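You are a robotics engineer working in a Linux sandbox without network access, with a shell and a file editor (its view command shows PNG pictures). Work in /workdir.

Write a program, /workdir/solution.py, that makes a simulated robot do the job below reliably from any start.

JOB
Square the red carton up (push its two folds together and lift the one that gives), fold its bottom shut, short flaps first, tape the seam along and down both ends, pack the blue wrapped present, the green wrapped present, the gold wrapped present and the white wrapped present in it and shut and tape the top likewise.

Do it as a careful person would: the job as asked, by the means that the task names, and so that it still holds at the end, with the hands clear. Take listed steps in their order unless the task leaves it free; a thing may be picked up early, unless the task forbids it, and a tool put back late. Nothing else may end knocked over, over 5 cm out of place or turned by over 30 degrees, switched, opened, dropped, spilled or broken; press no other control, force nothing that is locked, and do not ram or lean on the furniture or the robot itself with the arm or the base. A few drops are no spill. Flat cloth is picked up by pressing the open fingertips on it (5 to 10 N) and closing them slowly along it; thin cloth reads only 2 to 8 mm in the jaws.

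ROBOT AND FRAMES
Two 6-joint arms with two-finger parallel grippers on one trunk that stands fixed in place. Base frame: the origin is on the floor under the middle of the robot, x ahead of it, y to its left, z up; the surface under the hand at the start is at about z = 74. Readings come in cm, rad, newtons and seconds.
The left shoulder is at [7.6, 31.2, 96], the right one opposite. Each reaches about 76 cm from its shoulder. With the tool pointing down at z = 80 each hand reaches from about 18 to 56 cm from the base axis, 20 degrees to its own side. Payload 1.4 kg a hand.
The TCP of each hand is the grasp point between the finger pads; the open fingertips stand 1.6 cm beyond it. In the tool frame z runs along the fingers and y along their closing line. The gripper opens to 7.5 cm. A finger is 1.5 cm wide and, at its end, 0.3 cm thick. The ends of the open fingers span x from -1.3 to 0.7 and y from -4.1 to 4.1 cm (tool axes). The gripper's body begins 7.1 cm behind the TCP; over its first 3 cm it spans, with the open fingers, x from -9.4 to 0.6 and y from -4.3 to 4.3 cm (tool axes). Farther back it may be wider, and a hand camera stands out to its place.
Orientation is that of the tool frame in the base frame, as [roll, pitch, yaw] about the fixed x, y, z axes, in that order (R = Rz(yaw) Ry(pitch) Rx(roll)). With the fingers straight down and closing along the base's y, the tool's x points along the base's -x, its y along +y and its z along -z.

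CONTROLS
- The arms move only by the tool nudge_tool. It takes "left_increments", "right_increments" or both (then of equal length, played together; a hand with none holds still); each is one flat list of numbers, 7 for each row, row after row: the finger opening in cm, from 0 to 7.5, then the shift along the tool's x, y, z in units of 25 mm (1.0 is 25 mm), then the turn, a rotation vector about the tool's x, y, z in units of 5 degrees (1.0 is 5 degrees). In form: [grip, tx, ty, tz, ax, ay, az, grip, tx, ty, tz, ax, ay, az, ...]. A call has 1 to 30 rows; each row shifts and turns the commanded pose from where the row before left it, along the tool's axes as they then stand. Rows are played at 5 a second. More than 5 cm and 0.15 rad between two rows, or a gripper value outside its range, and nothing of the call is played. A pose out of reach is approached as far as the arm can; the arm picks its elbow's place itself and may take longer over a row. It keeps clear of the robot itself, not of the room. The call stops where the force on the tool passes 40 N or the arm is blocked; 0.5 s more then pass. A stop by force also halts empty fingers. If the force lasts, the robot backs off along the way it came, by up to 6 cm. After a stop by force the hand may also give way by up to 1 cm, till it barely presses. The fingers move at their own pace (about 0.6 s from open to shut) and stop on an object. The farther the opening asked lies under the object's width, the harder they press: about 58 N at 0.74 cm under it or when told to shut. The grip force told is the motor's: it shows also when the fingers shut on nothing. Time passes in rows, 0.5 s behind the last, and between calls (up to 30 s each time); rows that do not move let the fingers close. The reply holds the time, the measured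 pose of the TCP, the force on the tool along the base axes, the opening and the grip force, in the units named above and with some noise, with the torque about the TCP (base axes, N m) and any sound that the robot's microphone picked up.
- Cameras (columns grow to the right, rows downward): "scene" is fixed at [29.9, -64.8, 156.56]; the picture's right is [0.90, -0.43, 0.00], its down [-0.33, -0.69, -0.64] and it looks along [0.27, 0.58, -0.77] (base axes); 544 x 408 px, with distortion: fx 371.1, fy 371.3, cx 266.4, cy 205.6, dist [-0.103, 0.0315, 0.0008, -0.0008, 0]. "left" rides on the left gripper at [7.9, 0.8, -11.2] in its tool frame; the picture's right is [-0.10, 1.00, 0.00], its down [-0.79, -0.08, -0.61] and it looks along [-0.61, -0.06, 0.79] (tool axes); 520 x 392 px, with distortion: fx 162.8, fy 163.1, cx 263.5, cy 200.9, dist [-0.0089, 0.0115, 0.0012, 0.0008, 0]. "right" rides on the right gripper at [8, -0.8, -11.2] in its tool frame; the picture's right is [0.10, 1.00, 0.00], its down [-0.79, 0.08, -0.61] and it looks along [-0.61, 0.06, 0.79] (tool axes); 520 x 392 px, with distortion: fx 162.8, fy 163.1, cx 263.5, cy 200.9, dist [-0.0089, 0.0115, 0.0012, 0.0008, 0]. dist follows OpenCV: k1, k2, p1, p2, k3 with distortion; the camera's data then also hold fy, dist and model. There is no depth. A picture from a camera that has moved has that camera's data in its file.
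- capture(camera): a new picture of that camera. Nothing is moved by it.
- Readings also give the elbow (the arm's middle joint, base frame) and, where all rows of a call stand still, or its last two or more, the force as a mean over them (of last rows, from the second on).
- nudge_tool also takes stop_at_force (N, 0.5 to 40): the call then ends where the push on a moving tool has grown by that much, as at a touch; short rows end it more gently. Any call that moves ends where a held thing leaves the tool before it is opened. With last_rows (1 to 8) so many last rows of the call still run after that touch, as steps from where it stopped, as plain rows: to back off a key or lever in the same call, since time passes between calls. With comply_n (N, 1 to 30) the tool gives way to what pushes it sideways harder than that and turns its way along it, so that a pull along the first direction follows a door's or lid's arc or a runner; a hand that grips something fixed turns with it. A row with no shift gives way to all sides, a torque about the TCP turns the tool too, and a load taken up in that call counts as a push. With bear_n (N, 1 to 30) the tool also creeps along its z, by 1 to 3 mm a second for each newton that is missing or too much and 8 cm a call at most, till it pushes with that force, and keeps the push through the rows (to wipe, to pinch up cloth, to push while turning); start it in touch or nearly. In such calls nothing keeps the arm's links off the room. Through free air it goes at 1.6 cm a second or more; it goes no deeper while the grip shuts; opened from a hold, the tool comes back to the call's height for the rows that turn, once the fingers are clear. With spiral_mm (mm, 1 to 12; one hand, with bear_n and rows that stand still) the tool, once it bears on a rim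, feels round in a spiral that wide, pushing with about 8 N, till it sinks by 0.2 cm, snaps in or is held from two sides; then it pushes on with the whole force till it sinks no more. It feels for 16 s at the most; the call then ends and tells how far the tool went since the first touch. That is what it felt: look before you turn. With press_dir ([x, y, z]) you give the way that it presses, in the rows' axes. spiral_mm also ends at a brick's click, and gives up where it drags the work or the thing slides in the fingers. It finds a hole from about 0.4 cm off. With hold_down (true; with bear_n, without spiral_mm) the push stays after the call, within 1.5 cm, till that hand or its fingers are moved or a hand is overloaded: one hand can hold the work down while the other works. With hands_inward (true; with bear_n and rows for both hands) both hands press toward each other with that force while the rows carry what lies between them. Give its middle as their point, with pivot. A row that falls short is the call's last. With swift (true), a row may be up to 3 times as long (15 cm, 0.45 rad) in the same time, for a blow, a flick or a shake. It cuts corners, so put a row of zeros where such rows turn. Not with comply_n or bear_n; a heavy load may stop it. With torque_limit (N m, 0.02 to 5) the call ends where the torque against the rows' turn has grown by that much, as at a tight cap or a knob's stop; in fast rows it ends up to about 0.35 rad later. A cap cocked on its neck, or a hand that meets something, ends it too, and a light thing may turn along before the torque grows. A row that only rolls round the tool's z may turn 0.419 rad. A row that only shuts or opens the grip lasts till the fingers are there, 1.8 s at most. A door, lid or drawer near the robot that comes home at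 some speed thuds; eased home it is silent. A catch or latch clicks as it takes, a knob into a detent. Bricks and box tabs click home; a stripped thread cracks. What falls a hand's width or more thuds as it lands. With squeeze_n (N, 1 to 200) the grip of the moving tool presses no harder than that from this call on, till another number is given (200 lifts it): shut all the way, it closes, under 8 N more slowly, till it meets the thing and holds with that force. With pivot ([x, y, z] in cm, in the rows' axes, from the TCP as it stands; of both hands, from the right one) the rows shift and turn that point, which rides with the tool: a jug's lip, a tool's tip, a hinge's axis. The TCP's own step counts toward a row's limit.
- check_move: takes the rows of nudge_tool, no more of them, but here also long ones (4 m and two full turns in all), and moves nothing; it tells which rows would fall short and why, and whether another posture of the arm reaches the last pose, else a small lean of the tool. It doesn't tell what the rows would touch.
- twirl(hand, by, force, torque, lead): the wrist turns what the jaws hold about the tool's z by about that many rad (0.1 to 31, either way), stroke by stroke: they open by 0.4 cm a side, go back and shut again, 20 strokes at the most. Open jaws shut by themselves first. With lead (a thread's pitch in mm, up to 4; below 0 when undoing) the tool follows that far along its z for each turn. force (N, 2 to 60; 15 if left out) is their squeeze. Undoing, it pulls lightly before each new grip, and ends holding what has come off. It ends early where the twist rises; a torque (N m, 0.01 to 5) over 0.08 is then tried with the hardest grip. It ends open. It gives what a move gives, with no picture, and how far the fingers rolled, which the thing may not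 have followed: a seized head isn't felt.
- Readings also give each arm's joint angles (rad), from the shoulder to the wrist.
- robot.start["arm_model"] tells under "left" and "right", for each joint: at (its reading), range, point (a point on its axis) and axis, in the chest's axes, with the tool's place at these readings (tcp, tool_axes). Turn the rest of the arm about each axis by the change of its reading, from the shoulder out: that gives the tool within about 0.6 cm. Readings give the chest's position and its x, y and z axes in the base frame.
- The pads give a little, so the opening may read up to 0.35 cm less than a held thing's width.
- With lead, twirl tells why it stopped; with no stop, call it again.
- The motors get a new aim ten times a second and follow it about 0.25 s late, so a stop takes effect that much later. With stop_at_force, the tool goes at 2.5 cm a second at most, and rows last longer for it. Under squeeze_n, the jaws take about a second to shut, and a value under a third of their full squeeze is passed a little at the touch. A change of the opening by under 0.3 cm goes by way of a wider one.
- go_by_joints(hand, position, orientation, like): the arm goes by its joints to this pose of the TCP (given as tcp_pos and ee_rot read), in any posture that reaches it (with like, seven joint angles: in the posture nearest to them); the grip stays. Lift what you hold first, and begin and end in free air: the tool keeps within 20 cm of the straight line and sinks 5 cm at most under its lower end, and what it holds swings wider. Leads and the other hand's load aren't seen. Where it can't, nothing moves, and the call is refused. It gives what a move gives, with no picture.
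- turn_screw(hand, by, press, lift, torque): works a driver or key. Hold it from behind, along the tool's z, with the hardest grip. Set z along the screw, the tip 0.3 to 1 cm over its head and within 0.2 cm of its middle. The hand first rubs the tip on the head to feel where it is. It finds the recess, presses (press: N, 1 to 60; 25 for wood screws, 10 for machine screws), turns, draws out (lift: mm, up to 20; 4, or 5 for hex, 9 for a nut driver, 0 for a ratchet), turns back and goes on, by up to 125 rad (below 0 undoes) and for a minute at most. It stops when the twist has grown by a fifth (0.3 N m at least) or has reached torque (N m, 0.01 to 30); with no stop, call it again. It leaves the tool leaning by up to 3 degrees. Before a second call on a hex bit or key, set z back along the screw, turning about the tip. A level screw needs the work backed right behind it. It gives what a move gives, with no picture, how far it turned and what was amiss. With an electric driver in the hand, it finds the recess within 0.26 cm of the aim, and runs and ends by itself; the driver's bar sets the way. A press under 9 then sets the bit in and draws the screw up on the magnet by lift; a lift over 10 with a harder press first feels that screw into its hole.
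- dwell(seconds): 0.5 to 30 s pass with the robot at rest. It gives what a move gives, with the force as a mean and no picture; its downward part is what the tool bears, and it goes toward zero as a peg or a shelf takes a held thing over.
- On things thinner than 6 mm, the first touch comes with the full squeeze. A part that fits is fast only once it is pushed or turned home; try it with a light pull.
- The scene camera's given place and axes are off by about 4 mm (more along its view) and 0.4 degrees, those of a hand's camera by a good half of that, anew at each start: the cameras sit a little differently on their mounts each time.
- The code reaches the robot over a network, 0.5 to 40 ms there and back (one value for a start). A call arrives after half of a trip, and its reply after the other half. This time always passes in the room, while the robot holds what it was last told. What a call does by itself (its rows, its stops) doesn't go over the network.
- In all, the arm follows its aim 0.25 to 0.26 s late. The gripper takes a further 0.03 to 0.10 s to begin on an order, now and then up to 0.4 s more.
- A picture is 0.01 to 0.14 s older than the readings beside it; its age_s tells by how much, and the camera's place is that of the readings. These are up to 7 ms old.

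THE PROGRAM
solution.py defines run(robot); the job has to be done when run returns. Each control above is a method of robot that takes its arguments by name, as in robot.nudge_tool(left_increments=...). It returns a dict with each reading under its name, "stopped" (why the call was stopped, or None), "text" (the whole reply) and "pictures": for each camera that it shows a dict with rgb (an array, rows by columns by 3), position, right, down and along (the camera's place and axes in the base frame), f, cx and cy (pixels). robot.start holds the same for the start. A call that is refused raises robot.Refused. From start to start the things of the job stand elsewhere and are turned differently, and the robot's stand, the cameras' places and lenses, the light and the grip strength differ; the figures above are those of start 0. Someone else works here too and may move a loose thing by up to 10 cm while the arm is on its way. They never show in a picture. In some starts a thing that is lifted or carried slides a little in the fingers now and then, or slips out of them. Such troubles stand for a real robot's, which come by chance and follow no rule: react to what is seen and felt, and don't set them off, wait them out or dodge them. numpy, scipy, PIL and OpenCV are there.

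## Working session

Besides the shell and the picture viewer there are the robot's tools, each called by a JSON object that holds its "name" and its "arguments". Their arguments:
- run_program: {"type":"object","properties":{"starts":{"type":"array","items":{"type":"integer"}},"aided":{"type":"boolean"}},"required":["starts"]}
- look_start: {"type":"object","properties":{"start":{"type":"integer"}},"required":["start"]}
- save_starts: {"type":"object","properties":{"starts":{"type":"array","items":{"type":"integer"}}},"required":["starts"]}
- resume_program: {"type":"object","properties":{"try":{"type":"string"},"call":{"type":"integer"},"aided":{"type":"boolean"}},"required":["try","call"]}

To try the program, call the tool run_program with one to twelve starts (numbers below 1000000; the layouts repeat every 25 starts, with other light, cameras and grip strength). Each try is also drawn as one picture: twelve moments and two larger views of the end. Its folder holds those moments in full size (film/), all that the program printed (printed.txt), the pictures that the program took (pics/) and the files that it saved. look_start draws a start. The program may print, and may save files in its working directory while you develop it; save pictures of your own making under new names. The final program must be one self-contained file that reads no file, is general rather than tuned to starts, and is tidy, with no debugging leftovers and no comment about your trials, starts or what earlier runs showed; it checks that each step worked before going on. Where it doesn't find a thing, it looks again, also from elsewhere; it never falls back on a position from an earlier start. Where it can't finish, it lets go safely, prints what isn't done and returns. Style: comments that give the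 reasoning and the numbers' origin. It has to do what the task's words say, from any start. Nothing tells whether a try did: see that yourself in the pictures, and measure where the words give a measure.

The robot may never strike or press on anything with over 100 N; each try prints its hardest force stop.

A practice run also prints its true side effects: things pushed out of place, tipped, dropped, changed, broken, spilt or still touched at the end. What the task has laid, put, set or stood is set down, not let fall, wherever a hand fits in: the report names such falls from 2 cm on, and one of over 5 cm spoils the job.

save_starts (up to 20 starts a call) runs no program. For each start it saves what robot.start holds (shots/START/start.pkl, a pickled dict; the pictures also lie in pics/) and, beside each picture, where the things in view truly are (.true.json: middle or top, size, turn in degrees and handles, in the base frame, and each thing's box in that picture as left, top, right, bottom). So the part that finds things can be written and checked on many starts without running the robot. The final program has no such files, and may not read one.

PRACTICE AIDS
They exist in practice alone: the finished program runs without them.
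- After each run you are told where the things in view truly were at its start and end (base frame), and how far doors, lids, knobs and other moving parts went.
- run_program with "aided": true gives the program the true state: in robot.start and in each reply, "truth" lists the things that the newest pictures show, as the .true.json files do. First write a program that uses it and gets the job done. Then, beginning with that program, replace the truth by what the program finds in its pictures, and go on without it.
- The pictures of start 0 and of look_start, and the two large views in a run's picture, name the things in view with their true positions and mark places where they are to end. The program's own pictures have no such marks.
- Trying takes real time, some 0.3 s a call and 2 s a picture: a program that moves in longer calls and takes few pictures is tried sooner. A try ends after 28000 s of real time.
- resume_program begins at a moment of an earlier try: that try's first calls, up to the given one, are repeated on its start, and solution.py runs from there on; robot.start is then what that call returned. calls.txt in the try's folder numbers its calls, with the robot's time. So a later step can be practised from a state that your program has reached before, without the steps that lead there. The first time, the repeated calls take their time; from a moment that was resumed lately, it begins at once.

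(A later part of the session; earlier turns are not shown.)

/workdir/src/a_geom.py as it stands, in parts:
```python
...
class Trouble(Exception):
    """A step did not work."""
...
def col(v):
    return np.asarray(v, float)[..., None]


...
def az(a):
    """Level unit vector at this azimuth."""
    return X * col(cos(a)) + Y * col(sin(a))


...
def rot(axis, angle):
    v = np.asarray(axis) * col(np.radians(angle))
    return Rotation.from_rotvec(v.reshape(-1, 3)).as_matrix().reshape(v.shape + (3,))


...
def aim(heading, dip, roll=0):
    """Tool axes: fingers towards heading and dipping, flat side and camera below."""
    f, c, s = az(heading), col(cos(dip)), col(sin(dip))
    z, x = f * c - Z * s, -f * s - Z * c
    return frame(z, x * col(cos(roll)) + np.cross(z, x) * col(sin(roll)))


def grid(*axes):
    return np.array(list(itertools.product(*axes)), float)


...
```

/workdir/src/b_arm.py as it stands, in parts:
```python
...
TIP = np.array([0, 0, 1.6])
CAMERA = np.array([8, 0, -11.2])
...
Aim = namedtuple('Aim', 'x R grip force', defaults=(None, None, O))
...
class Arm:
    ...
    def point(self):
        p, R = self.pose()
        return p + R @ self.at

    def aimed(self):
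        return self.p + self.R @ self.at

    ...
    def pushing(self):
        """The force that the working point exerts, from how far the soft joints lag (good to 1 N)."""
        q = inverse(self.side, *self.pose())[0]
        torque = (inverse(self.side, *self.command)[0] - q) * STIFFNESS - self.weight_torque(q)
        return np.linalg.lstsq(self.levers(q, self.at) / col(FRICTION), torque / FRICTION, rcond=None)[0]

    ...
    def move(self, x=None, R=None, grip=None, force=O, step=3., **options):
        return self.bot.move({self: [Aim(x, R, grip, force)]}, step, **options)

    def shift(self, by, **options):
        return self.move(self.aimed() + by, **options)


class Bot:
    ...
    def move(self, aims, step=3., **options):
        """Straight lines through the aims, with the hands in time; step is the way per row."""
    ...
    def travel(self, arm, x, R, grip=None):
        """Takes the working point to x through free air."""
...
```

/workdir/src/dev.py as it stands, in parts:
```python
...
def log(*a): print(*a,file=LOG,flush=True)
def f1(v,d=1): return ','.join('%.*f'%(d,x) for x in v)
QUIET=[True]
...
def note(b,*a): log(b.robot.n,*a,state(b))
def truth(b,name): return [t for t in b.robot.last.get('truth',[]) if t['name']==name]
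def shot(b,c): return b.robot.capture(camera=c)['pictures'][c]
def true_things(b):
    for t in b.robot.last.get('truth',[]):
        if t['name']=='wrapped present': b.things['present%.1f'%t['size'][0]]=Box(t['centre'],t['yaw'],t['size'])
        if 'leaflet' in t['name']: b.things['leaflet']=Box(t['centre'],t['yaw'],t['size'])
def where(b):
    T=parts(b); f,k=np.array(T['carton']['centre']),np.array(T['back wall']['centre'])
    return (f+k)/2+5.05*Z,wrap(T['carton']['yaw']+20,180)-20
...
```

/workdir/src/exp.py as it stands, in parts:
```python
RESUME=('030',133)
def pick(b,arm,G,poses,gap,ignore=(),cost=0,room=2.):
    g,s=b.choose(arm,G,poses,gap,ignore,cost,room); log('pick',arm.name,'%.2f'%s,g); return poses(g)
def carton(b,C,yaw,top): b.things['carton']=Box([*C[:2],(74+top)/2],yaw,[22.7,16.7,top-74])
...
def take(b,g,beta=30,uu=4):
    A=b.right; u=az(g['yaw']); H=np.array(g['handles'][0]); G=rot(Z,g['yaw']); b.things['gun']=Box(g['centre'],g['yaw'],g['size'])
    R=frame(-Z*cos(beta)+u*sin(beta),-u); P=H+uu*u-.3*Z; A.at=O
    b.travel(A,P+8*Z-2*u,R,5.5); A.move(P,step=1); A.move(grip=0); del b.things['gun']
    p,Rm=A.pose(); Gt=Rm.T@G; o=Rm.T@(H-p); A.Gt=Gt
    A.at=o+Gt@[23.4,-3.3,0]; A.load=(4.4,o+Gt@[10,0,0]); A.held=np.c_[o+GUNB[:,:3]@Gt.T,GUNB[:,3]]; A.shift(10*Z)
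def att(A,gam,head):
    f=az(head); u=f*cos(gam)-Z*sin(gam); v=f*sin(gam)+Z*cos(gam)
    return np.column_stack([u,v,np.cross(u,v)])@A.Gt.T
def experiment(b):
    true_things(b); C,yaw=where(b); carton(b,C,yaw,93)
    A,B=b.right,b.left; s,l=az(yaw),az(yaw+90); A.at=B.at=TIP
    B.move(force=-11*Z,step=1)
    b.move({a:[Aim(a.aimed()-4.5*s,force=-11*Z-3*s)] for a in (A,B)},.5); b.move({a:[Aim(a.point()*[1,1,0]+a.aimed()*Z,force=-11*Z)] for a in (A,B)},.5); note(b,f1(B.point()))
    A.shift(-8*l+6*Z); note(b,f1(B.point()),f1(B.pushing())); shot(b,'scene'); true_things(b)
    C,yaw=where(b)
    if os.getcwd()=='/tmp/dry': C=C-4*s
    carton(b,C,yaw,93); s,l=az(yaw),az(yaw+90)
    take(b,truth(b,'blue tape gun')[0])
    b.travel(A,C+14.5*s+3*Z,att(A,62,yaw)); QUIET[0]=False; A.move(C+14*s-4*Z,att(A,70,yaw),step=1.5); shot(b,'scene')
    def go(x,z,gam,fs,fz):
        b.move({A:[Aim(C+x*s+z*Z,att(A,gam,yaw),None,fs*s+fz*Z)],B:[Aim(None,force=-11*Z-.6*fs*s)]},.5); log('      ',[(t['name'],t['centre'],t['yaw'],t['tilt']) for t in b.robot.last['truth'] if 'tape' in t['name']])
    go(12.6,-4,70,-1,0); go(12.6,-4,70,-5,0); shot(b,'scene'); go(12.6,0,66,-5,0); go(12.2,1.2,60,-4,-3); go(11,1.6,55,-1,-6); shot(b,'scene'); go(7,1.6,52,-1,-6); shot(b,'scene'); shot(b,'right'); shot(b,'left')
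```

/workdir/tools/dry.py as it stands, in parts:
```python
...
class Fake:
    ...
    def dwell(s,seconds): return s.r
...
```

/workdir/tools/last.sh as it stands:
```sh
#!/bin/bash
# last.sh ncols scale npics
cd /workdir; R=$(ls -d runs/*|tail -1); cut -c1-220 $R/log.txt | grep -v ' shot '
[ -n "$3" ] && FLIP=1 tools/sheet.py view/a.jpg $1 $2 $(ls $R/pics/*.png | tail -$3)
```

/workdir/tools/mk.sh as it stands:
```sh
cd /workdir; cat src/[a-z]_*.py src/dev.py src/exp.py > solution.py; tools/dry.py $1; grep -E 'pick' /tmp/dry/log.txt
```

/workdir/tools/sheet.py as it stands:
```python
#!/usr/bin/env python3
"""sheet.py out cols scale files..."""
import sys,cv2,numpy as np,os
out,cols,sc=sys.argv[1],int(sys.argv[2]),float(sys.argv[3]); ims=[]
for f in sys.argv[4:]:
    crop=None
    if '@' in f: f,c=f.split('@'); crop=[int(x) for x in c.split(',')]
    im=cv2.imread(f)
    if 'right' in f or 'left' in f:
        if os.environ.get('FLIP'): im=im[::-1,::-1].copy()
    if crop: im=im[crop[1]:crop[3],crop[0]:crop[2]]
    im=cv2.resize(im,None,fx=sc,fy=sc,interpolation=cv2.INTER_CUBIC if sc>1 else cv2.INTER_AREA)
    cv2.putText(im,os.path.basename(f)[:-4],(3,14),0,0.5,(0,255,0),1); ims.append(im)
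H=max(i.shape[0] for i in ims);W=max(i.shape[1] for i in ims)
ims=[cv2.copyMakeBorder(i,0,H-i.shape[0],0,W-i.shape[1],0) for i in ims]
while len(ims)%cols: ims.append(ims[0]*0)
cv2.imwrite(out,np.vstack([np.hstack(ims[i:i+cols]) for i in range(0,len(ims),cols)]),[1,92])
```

View /workdir/view/a.jpg

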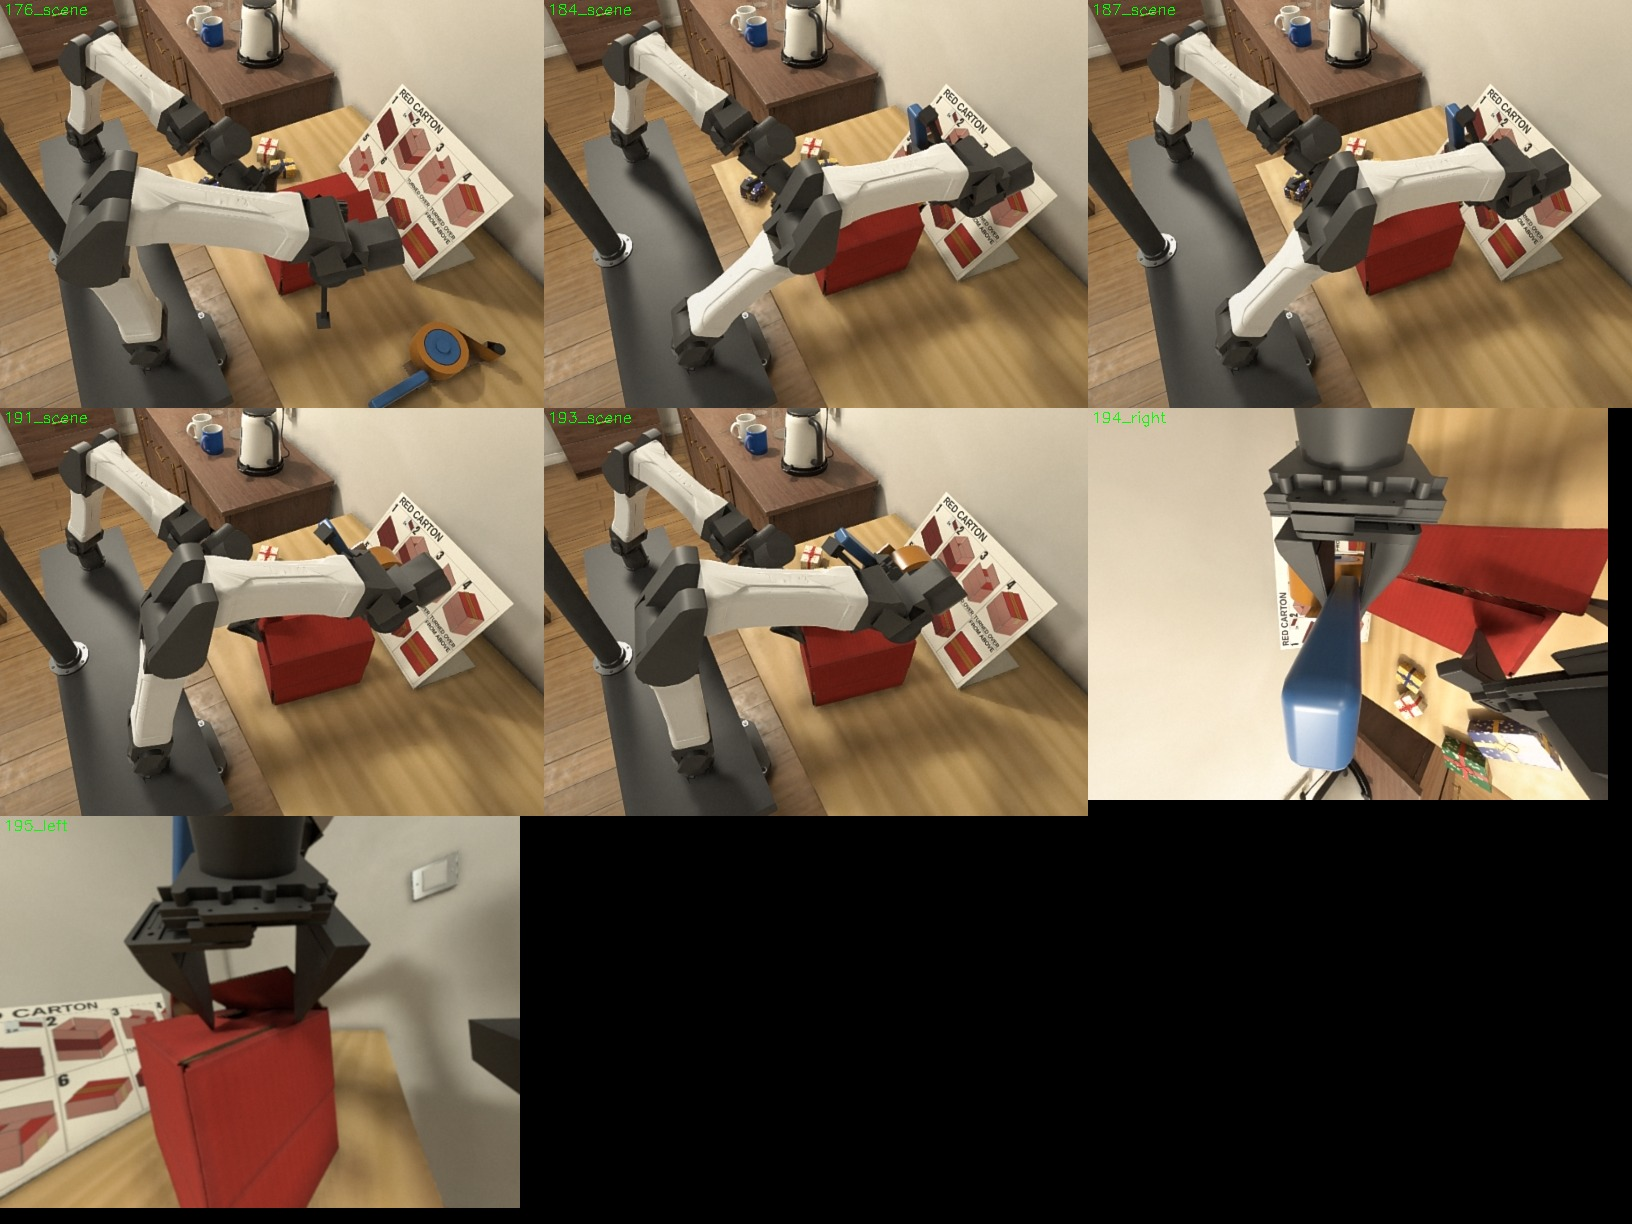

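```bash
cd /workdir; python3 - <<'E'
s=open('src/exp.py').read()
s=s.replace("RESUME=('030',133)","RESUME=('031',153)")
i=s.index('def experiment(b):')
s=s[:i]+'''def peek(b,a,T,azs,els,ds):
    def poses(g):
        d=aim(g[0],g[1],g[3]); R=d@rot(Y,12); return [(T-d[...,2]*col(g[2])-R@CAMERA+R@a.at,R)]
    P=pick(b,a,grid(azs,els,ds,(-60,-30,0,30,60)),poses,a.grip); b.travel(a,*P[0]); return shot(b,a.name)
def experiment(b):
    true_things(b); C,yaw=where(b); carton(b,C,yaw,98)
    A,B=b.right,b.left; s,l=az(yaw),az(yaw+90)
    A.move(A.point(),force=O,step=.5); note(b,f1(A.point()),f1(A.pushing()))
    B.shift(6*Z+6*l,step=.7); note(b); B.shift(10*l+4*Z)
    peek(b,B,C+11*s,range(-125,-85,5),(10,20,30),(18,20,24))
    QUIET[0]=False
    A.shift(4*Z+2*s,step=.5); shot(b,'left'); A.shift(4*Z,step=.5); shot(b,'left');shot(b,'right')
'''
open('src/exp.py','w').write(s)
E
sh tools/mk.sh
```

```text
dry ok sim 16 cpu 1.0
pick left 0.28 [-110.   10.   24.   60.]
```

{"name": "resume_program", "arguments": {"try": "031_start21", "call": 153, "aided": true}}

```text
start 21: the program ran to its end; ended at 301 s after 10 calls; force stops 0; side effects: gift gun is still touched; picture: runs/032_start21/film.png
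truly, at the start (base frame, cm): red carton middle [41.6, -10.3, 74.2], turned -83.0 degrees; wrapped present middle [34.5, 11.7, 75.9], turned 43.0 degrees; red carton inside top [37.2, -10.9, 82.3], turned -83.0 degrees; wrapped present middle [40.6, 25.3, 76.0], turned 15.0 degrees; wrapped present middle [54.5, 6.0, 75.7], turned -2.0 degrees; wrapped present middle [54.7, 18.6, 76.0], turned 50.0 degrees; red carton left bottom flap middle [32.5, -8.4, 74.8], turned to 0.0 degrees (shut 90.0, open 0.0); red carton front bottom flap middle [32.5, -11.5, 74.2], turned to 0.0 degrees (shut 90.0, open 0.0); red carton left wall middle [41.2, -7.3, 74.8], turned to 2.0 degrees (shut 90.0, open 0.0); red carton back bottom flap middle [34.5, -27.3, 75.1], turned to 0.0 degrees (shut 90.0, open 0.0); red carton back wall middle [43.6, -26.2, 75.1], turned to 178.0 degrees (shut 90.0, open 0.0); red carton left top flap middle [49.9, -6.3, 74.8], turned to 0.0 degrees (shut 90.0, open 0.0); red carton front top flap middle [50.6, -9.2, 74.2], turned to 0.0 degrees (shut 90.0, open 0.0); red carton back top flap middle [52.6, -25.1, 75.1], turned to 0.0 degrees (shut 90.0, open 0.0)
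truly, at the end (base frame, cm): red carton middle [46.3, -12.2, 87.1], turned 163.0 degrees; wrapped present middle [34.8, 13.7, 75.9], turned 39.0 degrees; red carton inside top [43.9, -20.0, 91.6], turned 163.0 degrees; wrapped present middle [40.6, 25.3, 76.0], turned 15.0 degrees; wrapped present middle [55.2, 9.7, 75.7], turned -16.0 degrees; blue tape gun middle [53.6, -23.1, 114.6], turned -4.0 degrees; red carton front bottom flap middle [45.3, -15.3, 94.7], turned to 52.8 degrees (shut 90.0, open 0.0); red carton left bottom flap middle [50.6, -22.1, 92.0], turned to 87.4 degrees (shut 90.0, open 0.0); red carton left wall middle [54.5, -23.3, 87.1], turned to 89.8 degrees (shut 90.0, open 0.0); red carton back bottom flap middle [42.4, -24.7, 94.7], turned to 52.6 degrees (shut 90.0, open 0.0); red carton right bottom flap middle [37.0, -17.9, 92.0], turned to 87.4 degrees (shut 90.0, open 0.0); red carton front top flap middle [46.2, -12.3, 78.0], turned to 0.8 degrees (shut 90.0, open 0.0); red carton left top flap middle [54.5, -23.3, 78.4], turned to 1.0 degrees (shut 90.0, open 0.0); red carton back wall middle [41.4, -27.8, 87.1], turned to 90.2 degrees (shut 90.0, open 0.0); red carton right wall middle [33.1, -16.7, 87.1], turned to 89.8 degrees (shut 90.0, open 0.0); carton leaflet middle [78.5, -18.0, 87.3], turned -98.0 degrees
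truly, parts that move: red carton left bottom flap turns from 90 (shut) to 0 (open) degrees: 0 at the start, 0 to 90 on the way, 87.4 at the end; red carton front bottom flap turns from 90 (shut) to 0 (open) degrees: 0 at the start, 0 to 90.3 on the way, 52.8 at the end; red carton left wall turns from 90 (shut) to 0 (open) degrees: 2 at the start, 2 to 89.8 on the way, 89.8 at the end; red carton back bottom flap turns from 90 (shut) to 0 (open) degrees: 0 at the start, 0 to 90.3 on the way, 52.6 at the end; red carton back wall turns from 90 (shut) to 0 (open) degrees: 178 at the start, 90.2 to 178 on the way, 90.2 at the end; red carton left top flap turns from 90 (shut) to 0 (open) degrees: 0 at the start, 0 to 1 on the way, 1 at the end; red carton front top flap turns from 90 (shut) to 0 (open) degrees: 0 at the start, -0.9 to 0.9 on the way, 0.8 at the end; red carton back top flap turns from 90 (shut) to 0 (open) degrees: 0 at the start, 0 to 3 on the way, 1.2 at the end
```

```bash
cd /workdir; tools/last.sh 2 1.5 4
```

```text
154 57.5,-23.6,92.6 -1.2,0.4,0.2 B 48.1,-12.2,87.1/167/90 bb53 fb90 lb90 rb90
155 B 46.9,-12.2,87.1/163/90 bb53 fb61 lb88 rb88
pick left 0.28 [-110.   10.   24.   60.]
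159 r 58.0,-23.7,95.8 e -0.6,0.1,-0.3 F 0,0,0 g2.2 B 46.3,-12.2,87.1/163/90 bb53 fb53 lb87 lw90 rb87
161 r 58.2,-23.7,99.9 e -0.5,0.0,-0.2 F 1,0,-0 g2.2 B 46.3,-12.2,87.1/163/90 bb53 fb53 lb87 lw90 rb87
```

View /workdir/view/a.jpg

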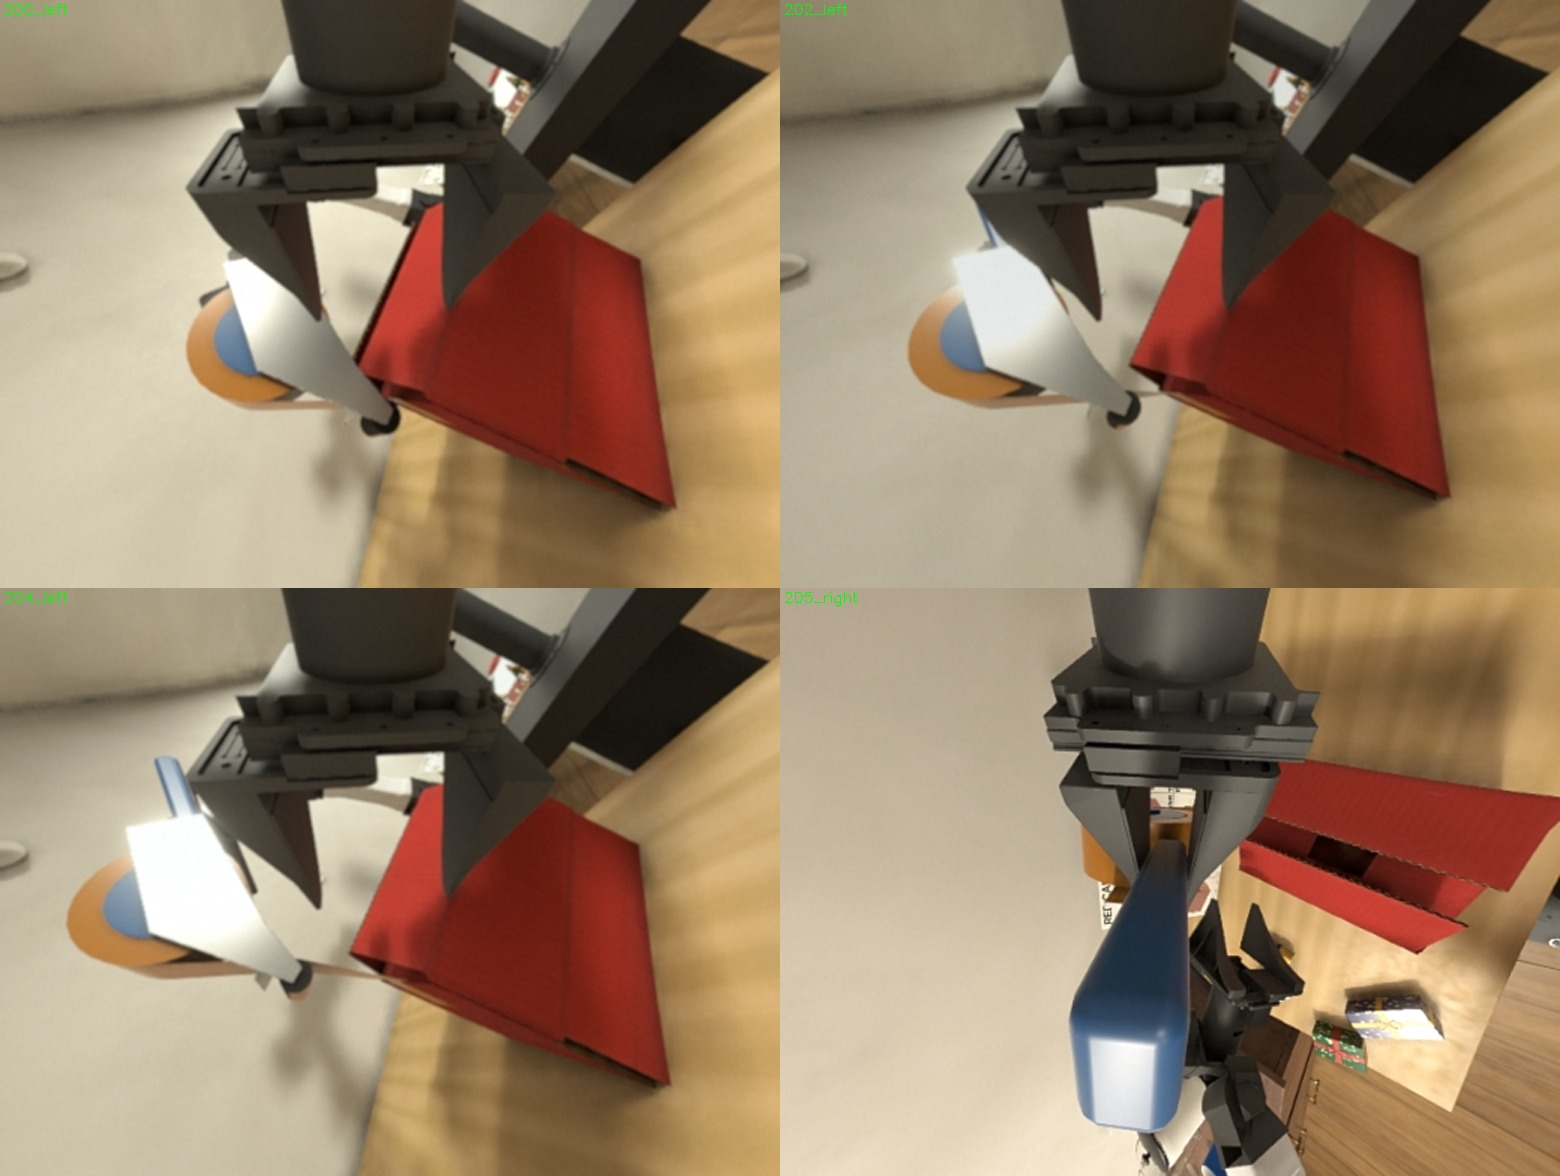

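```bash
cd /workdir; python3 - <<'E'
s=open('src/exp.py').read()
s=s.replace("RESUME=('031',153)","RESUME=('030',133)")
i=s.index('def experiment(b):')
s=s[:i]+'''def experiment(b):
    true_things(b); C,yaw=where(b); carton(b,C,yaw,93)
    A,B=b.right,b.left; s,l=az(yaw),az(yaw+90); A.at=B.at=TIP
    B.move(force=-12*Z,step=1)
    A.shift(-8*l+6*Z); note(b,f1(B.point()),f1(B.pushing())); shot(b,'scene'); true_things(b)
    C,yaw=where(b)
    carton(b,C,yaw,93); s,l=az(yaw),az(yaw+90); log('C',C,yaw)
    take(b,truth(b,'blue tape gun')[0])
    b.travel(A,C+14.5*s+3*Z,att(A,62,yaw)); QUIET[0]=False; A.move(C+14*s-4*Z,att(A,70,yaw),step=1.5)
    def go(x,z,gam,fs,fz,hold=True):
        b.move({A:[Aim(C+x*s+z*Z+.6*l,att(A,gam,yaw),None,fs*s+fz*Z)],**({B:[Aim(None,force=-12*Z-.3*fs*s)]} if hold else {})},.5); log('      ',x,z,gam,f1((A.point()-C)@rot(Z,yaw)),[(t['centre'],t['yaw'],t['tilt']) for t in b.robot.last['truth'] if 'tape' in t['name']])
    go(12.6,-4,70,-1,0); go(12.6,-4,70,-3,0); go(12.6,0,66,-3,0); go(12.6,1.8,60,-2,0); go(11,1.8,55,0,-3); go(10,1.8,52,0,-8); go(4,1.8,50,-1,-8); shot(b,'scene'); shot(b,'left')
    B.shift(3*Z+8*l); B.move(C+6.5*l+3*Z+1*s,aim(yaw-70,45),0); B.move(C+6.5*l+.3*Z+1*s,force=-12*Z,step=1);  shot(b,'left')
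    go(-4,1.8,48,-1,-8); go(-11,1.8,45,-1,-6); go(-12.2,1.2,45,1,-3); go(-12.6,0,42,3,-1); go(-12.6,-4.5,42,3,-1); shot(b,'left'); shot(b,'right')
    for g in (50,56,62,68): go(-12.6,-4.5,g,5,0)
    go(-16,-4.5,60,0,0); go(-17,5,50,0,0); shot(b,'left'); shot(b,'right'); B.shift(5*Z+10*l); note(b)
    peek(b,B,C-11*s,range(-90,-35,5),(10,20,30),(18,20,24)); shot(b,'scene')
'''
open('src/exp.py','w').write(s)
E
sh tools/mk.sh
```

```text
dry ok sim 63 cpu 1.0
pick left 0.30 [-90.  10.  18. -30.]
```

{"name": "resume_program", "arguments": {"try": "030_start21", "call": 133, "aided": true}}

```text
start 21: the program ran to its end; ended at 333 s after 41 calls; force stops 0; side effects: gift carton front bottom is still touched; gift gun is still touched; picture: runs/033_start21/film.png
truly, at the start (base frame, cm): red carton middle [41.6, -10.3, 74.2], turned -83.0 degrees; wrapped present middle [34.5, 11.7, 75.9], turned 43.0 degrees; red carton inside top [37.2, -10.9, 82.3], turned -83.0 degrees; wrapped present middle [40.6, 25.3, 76.0], turned 15.0 degrees; wrapped present middle [54.5, 6.0, 75.7], turned -2.0 degrees; wrapped present middle [54.7, 18.6, 76.0], turned 50.0 degrees; red carton left bottom flap middle [32.5, -8.4, 74.8], turned to 0.0 degrees (shut 90.0, open 0.0); red carton front bottom flap middle [32.5, -11.5, 74.2], turned to 0.0 degrees (shut 90.0, open 0.0); red carton left wall middle [41.2, -7.3, 74.8], turned to 2.0 degrees (shut 90.0, open 0.0); red carton back bottom flap middle [34.5, -27.3, 75.1], turned to 0.0 degrees (shut 90.0, open 0.0); red carton back wall middle [43.6, -26.2, 75.1], turned to 178.0 degrees (shut 90.0, open 0.0); red carton left top flap middle [49.9, -6.3, 74.8], turned to 0.0 degrees (shut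 90.0, open 0.0); red carton front top flap middle [50.6, -9.2, 74.2], turned to 0.0 degrees (shut 90.0, open 0.0); red carton back top flap middle [52.6, -25.1, 75.1], turned to 0.0 degrees (shut 90.0, open 0.0)
truly, at the end (base frame, cm): red carton middle [38.3, -8.6, 87.1], turned 140.0 degrees; wrapped present middle [34.8, 13.7, 75.9], turned 39.0 degrees; red carton inside top [33.0, -14.8, 91.6], turned 140.0 degrees; wrapped present middle [40.6, 25.3, 76.0], turned 15.0 degrees; wrapped present middle [55.2, 9.7, 75.7], turned -16.0 degrees; red carton front bottom flap middle [36.2, -11.0, 94.7], turned to 53.1 degrees (shut 90.0, open 0.0); red carton left bottom flap middle [38.3, -19.2, 91.9], turned to 88.3 degrees (shut 90.0, open 0.0); blue tape gun middle [24.2, -14.6, 111.2], turned 5.0 degrees; red carton left wall middle [41.4, -21.9, 87.1], turned to 88.6 degrees (shut 90.0, open 0.0); red carton right bottom flap middle [27.4, -10.1, 92.1], turned to 86.4 degrees (shut 90.0, open 0.0); red carton back bottom flap middle [27.2, -21.1, 96.3], turned to -5.5 degrees (shut 90.0, open 0.0); red carton back wall middle [27.4, -20.8, 87.1], turned to 91.4 degrees (shut 90.0, open 0.0); red carton right wall middle [24.3, -7.4, 87.1], turned to 88.6 degrees (shut 90.0, open 0.0); red carton front top flap middle [38.3, -8.6, 78.0], turned to -0.3 degrees (shut 90.0, open 0.0); red carton left top flap middle [41.3, -21.9, 78.4], turned to 1.0 degrees (shut 90.0, open 0.0); red carton back top flap middle [27.5, -20.8, 78.0], turned to 0.8 degrees (shut 90.0, open 0.0)
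truly, parts that move: red carton left bottom flap turns from 90 (shut) to 0 (open) degrees: 0 at the start, 0 to 90.2 on the way, 88.3 at the end; red carton front bottom flap turns from 90 (shut) to 0 (open) degrees: 0 at the start, 0 to 90.3 on the way, 53.1 at the end; red carton left wall turns from 90 (shut) to 0 (open) degrees: 2 at the start, 2 to 88.6 on the way, 88.6 at the end; red carton back bottom flap turns from 90 (shut) to 0 (open) degrees: 0 at the start, -19.8 to 90.3 on the way, -5.5 at the end; red carton back wall turns from 90 (shut) to 0 (open) degrees: 178 at the start, 90.2 to 178 on the way, 91.4 at the end; red carton left top flap turns from 90 (shut) to 0 (open) degrees: 0 at the start, 0 to 1 on the way, 1 at the end; red carton front top flap turns from 90 (shut) to 0 (open) degrees: 0 at the start, -5.8 to 7 on the way, -0.3 at the end; red carton back top flap turns from 90 (shut) to 0 (open) degrees: 0 at the start, -1.6 to 11 on the way, 0.8 at the end
```

```bash
cd /workdir; tools/last.sh 3 1 9
```

```text
   !! 134 ['stopped in row 3 (left hand): the arm was blocked (hand on something outside); the commanded pose is now the measured one']
135 42.5,-19.3,94.2 -0.0,0.0,-0.0 B 48.9,-11.3,87.1/173/90 bb76 bt3 fb76 lb89 rb89
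C [ 47.65 -19.4   92.15] -7.0
142 r 62.0,-22.2,87.6 e 0.5,-1.1,-0.5 F -1,1,1 g2.2 B 48.8,-11.3,87.1/173/90 bb74 bt3 fb74 rb89
   !! 143 ['stopped in row 10 (left hand): the arm was blocked (hand on something outside); the commanded pose is now the measured one']
143 l 42.7,-19.6,94.8 e 0.2,-0.4,0.6 F -0,1,-12 g7.5 | r 61.8,-23.4,85.3 e 1.6,-3.1,-2.8 F -4,1,5 g2.2 B 48.2,-10.8,87.1/174/90 bb67 fb73 rb89
       12.6 -4 70 14.6,-2.3,-6.8 [([60.4, -22.0, 99.9], -14.0, 88)]
   !! 144 ['stopped in row 10 (left hand): the arm was blocked (hand on something outside); the commanded pose is now the measured one']
144 l 42.6,-18.9,94.9 e -0.1,0.7,0.1 F 1,-1,-13 g7.5 | r 60.6,-21.5,87.9 e 0.3,-1.1,-0.2 F -2,2,-1 g2.2 B 46.9,-9.9,87.1/177/90 bb68 fb73 rb88
       12.6 -4 70 13.1,-0.5,-4.2 [([59.1, -20.8, 102.6], -3.0, 91)]
   !! 145 ['heard: rip', 'stopped in row 10 (left hand): the arm was blocked (hand on something outside); the commanded pose is now the measured one']
145 l 41.9,-17.6,93.3 e -0.7,1.3,-1.6 F 1,-1,-12 g7.5 | r 57.6,-18.1,93.9 e -2.7,2.2,1.7 F 1,0,-4 g2.2 B 46.5,-9.1,87.1/176/90 bb90 fb88 rb90
       12.6 0 66 9.7,2.5,1.7 [([56.2, -19.1, 108.7], 17.0, 98)]
   !! 146 ['stopped in row 10 (left hand): the arm was blocked (hand on something outside); the commanded pose is now the measured one']
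146 l 42.1,-17.6,93.5 e 0.2,-0.0,0.2 F 1,-0,-12 g7.5 | r 58.2,-19.0,94.0 e -2.0,1.4,0.1 F 0,-0,-1 g2.2 B 46.5,-9.2,87.1/176/90 bb89 fb88 rb90
       12.6 1.8 60 10.4,1.7,1.9 [([55.2, -19.2, 108.7], 6.0, 95)]
   !! 147 ['stopped in row 10 (left hand): the arm was blocked (hand on something outside); the commanded pose is now the measured one']
147 l 42.3,-18.0,94.2 e 0.2,-0.4,0.7 F -1,1,-12 g7.5 | r 59.4,-21.8,92.5 e 0.8,-1.7,-1.5 F -2,0,-0 g2.2 B 46.4,-9.3,87.1/176/90 bb75 fb77 rb89
       11 1.8 55 12.0,-1.0,0.3 [([54.4, -20.2, 106.4], -8.0, 89)]
   !! 148 ['heard: snap', 'stopped in row 10 (left hand): the arm was blocked (hand on something outside); the commanded pose is now the measured one']
148 l 42.0,-17.9,94.0 e -0.3,0.2,-0.2 F -1,1,-12 g7.5 | r 58.3,-23.2,90.4 e 0.7,-3.1,-3.6 F -5,-0,-1 g2.2 B 45.0,-9.3,87.1/173/90 bb78 fb79 rb89
       10 1.8 52 11.1,-2.4,-1.8 [([53.2, -20.9, 104.2], -13.0, 87)]
   !! 149 ['stopped in row 18 (left hand): the arm was blocked (hand on something outside); the commanded pose is now the measured one']
149 l 41.3,-18.0,94.5 e -0.7,-0.1,0.5 F 2,-1,-14 g7.5 | r 53.1,-23.9,91.3 e 1.4,-4.6,-2.7 F -5,2,-3 g2.2 B 41.7,-9.1,87.1/168/90 bb70 fb75 rb89
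       4 1.8 50 6.0,-3.8,-0.9 [([47.2, -20.9, 104.7], -16.0, 85)]
   !! 152 ['heard: rip']
152 l 41.9,-9.9,97.0 e -0.4,0.1,-0.5 F 2,-2,-0 g7.5 B 45.4,-5.7,87.1/140/90 bb58 fb51 rb88
153 l 48.5,-12.5,94.6 e -0.9,0.6,-0.5 F 1,-3,-0 g0.0 B 48.6,-5.9,87.1/127/90 bb55 fb60 rb88
154 l 48.5,-12.3,92.3 e -0.9,0.8,-0.1 F 0,-2,-13 g0.0 B 48.6,-5.9,87.1/127/90 bb55 fb90 rb90
   !! 156 ['stopped in row 23 (left hand): the arm was blocked (hand on something outside); the commanded pose is now the measured one']
156 l 48.7,-13.6,93.9 e -0.7,-0.5,1.4 F 1,-0,-15 g0.0 | r 43.6,-18.6,94.1 e -0.1,-0.3,0.1 F 1,2,-10 g2.2 B 48.4,-7.0,87.1/128/90 bb23 fb76 lb89 rb88
       -4 1.8 48 -4.1,0.3,1.9 [([37.1, -17.6, 107.5], -3.0, 92)]
157 l 47.8,-12.9,92.3 e -0.9,0.6,-1.6 F -1,1,-10 g0.0 | r 36.6,-16.9,94.2 e -0.2,0.6,0.3 F -1,-0,-6 g2.2 B 46.9,-7.3,87.1/129/90 bt11 fb90 ft-6 lb90 rb90
       -11 1.8 45 -11.3,1.2,2.1 [([29.3, -15.9, 107.4], 0.0, 93)]
158 l 47.8,-12.9,92.3 e -1.0,0.6,-1.5 F -1,0,-10 g0.0 | r 36.7,-17.2,94.7 e 1.1,0.1,1.3 F -0,-0,-3 g2.2 B 46.9,-7.4,87.1/129/90 bb-3 bt11 fb90 ft-6 lb90 rb90
       -12.2 1.2 45 -11.1,0.9,2.5 [([28.6, -15.8, 107.3], 0.0, 93)]
   !! 159 ['stopped in row 5 (left hand): the arm was blocked (hand on something outside); the commanded pose is now the measured one']
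159 l 48.5,-14.0,94.0 e -0.2,-0.4,0.1 F -2,2,-12 g0.0 | r 37.2,-17.4,95.0 e 2.0,-0.2,2.9 F 4,1,-4 g2.2 B 47.5,-7.9,87.2/128/91 bb-6 bt8 fb72 lb89 rb88
       -12.6 0 42 -10.6,0.7,2.9 [([27.8, -15.8, 106.9], -1.0, 92)]
160 l 47.4,-12.8,92.4 e -1.1,1.2,-1.6 F -1,-1,-11 g0.0 | r 39.9,-16.5,96.1 e 4.6,0.8,8.5 F 4,1,-7 g2.2 B 47.2,-7.5,87.1/128/90 bt4 fb90 lb90 rb90
       -12.6 -4.5 42 -8.1,2.0,4.0 [([28.2, -15.3, 106.2], 2.0, 92)]
163 l 47.2,-12.8,92.4 e -1.3,1.2,-1.6 F -2,-1,-11 g0.0 | r 41.4,-17.0,95.6 e 6.1,0.3,7.9 F 1,-1,-4 g2.2 B 47.2,-7.5,87.1/128/90 bb12 bt4 fb90 lb90 rb90
       -12.6 -4.5 50 -6.5,1.7,3.4 [([30.9, -15.8, 106.6], 2.0, 92)]
164 l 47.2,-12.8,92.3 e -1.3,1.2,-1.6 F -2,-1,-11 g0.0 | r 41.7,-16.7,94.7 e 6.4,0.5,7.0 F 2,-1,-4 g2.2 B 47.2,-7.5,87.1/128/90 bb19 bt4 fb90 lb90 rb90
       -12.6 -4.5 56 -6.3,1.9,2.5 [([32.6, -16.0, 106.8], 4.0, 94)]
165 l 47.2,-12.8,92.3 e -1.3,1.2,-1.6 F -2,-1,-11 g0.0 | r 41.9,-16.8,93.8 e 6.7,0.5,6.1 F 2,-1,-4 g2.2 B 47.3,-7.5,87.1/128/90 bb25 bt4 fb90 lb90 rb90
       -12.6 -4.5 62 -6.0,1.9,1.6 [([34.2, -16.1, 106.8], 5.0, 95)]
166 l 48.0,-12.2,92.3 e -0.6,1.7,-1.6 F -2,-1,-11 g0.0 | r 41.8,-16.1,93.7 e 6.6,1.2,6.0 F 3,0,-6 g2.2 B 48.1,-6.8,87.1/128/90 bb23 fb90 ft7 lb90 rb90
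       -12.6 -4.5 68 -6.2,2.6,1.5 [([35.4, -15.9, 107.4], 9.0, 97)]
167 l 47.4,-12.7,92.4 e -1.2,1.3,-1.5 F 0,-1,-11 g0.0 | r 38.1,-16.0,94.4 e 6.2,0.8,6.7 F -1,1,-8 g2.2 B 47.2,-7.5,87.1/128/90 bb7 bt6 fb90 lb90 rb90
       -16 -4.5 60 -9.9,2.2,2.2 [([30.5, -15.7, 107.4], 5.0, 95)]
168 l 47.0,-12.9,92.4 e -1.6,1.0,-1.6 F 0,-1,-11 g0.0 | r 32.0,-16.0,98.5 e 1.2,0.8,1.4 F -4,-3,1 g2.2 B 46.8,-7.9,87.1/129/90 bb-20 bt9 fb90 ft-4 lb90 rb90
       -17 5 50 -15.9,1.5,6.4 [([24.6, -14.6, 111.8], 5.0, 96)]
171 l 49.3,-3.0,97.0 e -0.4,1.0,-2.0 F 1,-3,3 g0.0 B 42.5,-4.6,87.1/147/90 bb-7 fb53 lb88 rb86
171 B 42.5,-4.6,87.1/147/90 bb-7 fb53 lb88 rb86
pick left 0.30 [-90.  10.  18. -30.]
172 l 39.5,-14.4,96.1 e 0.2,0.7,-1.1 F -0,-3,2 g0.0 B 38.3,-8.6,87.1/140/90 bb-6 fb53 lb88 rb86
```

View /workdir/view/a.jpg

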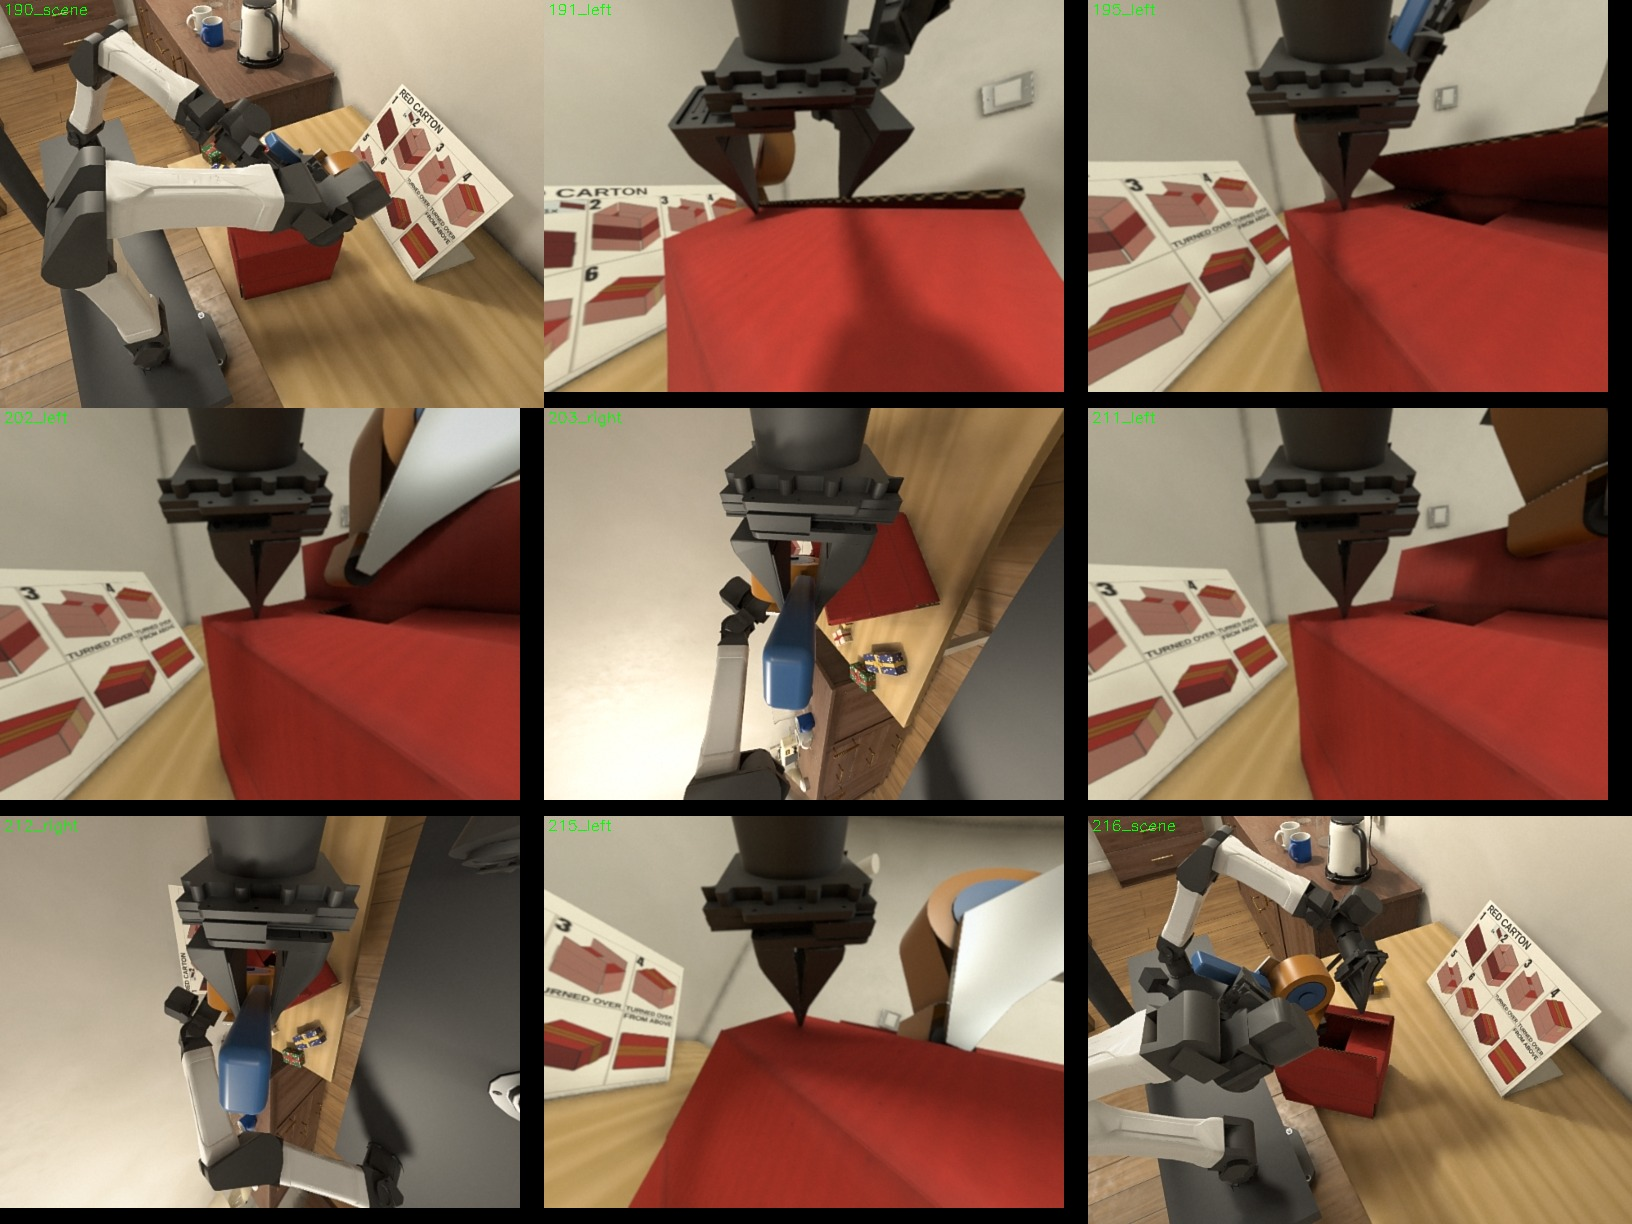

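```bash
cd /workdir; python3 - <<'E'
s=open('src/exp.py').read()
i=s.index('def experiment(b):')
s=s[:i]+'''def experiment(b):
    true_things(b); C,yaw=where(b); carton(b,C,yaw,98)
    A,B=b.right,b.left; s,l=az(yaw),az(yaw+90); A.at=B.at=TIP
    B.move(force=-8*Z,step=1); b.robot.dwell(seconds=2)
    b.move({A:[Aim(A.aimed()+5*Z-7*l)],B:[Aim(B.aimed()+7*Z+2*l)]},1); note(b); shot(b,'scene'); true_things(b)
    C,yaw=where(b); carton(b,C,yaw,98); s,l=az(yaw),az(yaw+90); log('C',C,yaw)
    take(b,truth(b,'blue tape gun')[0]); note(b,'gun')
    R=aim(yaw-25,60); x=C-5*s; b.travel(B,x+7*Z,R,7.5); QUIET[0]=False
    B.move(x+2.5*Z,force=-1*Z,step=1); B.move(x+1.5*Z,force=-6*Z,step=.7); B.move(x+.6*Z,grip=5,force=-12*Z,step=.7);B.move(x+.3*Z,force=-17*Z,step=.7); shot(b,'left'); QUIET[0]=True
    C,yaw=where(b); s,l=az(yaw),az(yaw+90); F=rot(Z,yaw); del b.things['carton']; carton(b,C,yaw,93)
    b.travel(A,C+14.5*s+3*Z,att(A,62,yaw)); A.move(C+14.5*s-4*Z,att(A,72,yaw),step=1.5); note(b,'ready'); shot(b,'scene')
    st={'lat':0}
    def go(x,z,gam,fs,fz,step=.6):
        ok=A.move(C+F@[x,st['lat'],z],att(A,gam,yaw),None,fs*s+fz*Z,step); m=(A.point()-C)@F; st['lat']=np.clip(st['lat']-.6*m[1],-1.5,1.5)
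        note(b,'aim %.1f %.1f g%.0f'%(x,z,gam),'at',f1(m),'F',f1(A.pushing()@F))
        if not ok: raise Trouble('stop')
        return m
    m=go(13,-4,72,0,0); m=go(12,-4,72,-1,0); m=go(m[0],-4,72,-3,0); m=go(m[0],-4,72,-3,0); w=m[0]
    for z in (-2.5,-1): m=go(w,z,72,-3,0)
    for z in np.arange(-.4,3.5,.4):
        m=go(w,z,70,-2,0)
        if m[0]<w-1: break
    m=go(m[0],m[2],66,0,-3); m=go(m[0],m[2],64,0,-6)
    for x in (9,7.5,6): m=go(x,m[2],64,-.5,-6)
    shot(b,'left'); B.move(force=O,step=1); note(b,'released'); B.shift(3*Z+3*l,step=1); note(b); B.shift(10*l+2*Z); shot(b,'left')
'''
open('src/exp.py','w').write(s)
E
sh tools/mk.sh
```

```text
  line 490 R=aim(yaw-25,60); x=C-5*s; b.travel(B,x+7*Z,R,7.5); QUIET[0]=False
  line 333 raise Trouble('the %s hand cannot reach %s' % (arm.name, np.round(x)))
 Trouble('the left hand cannot reach [ 43. -19.  99.]')
```

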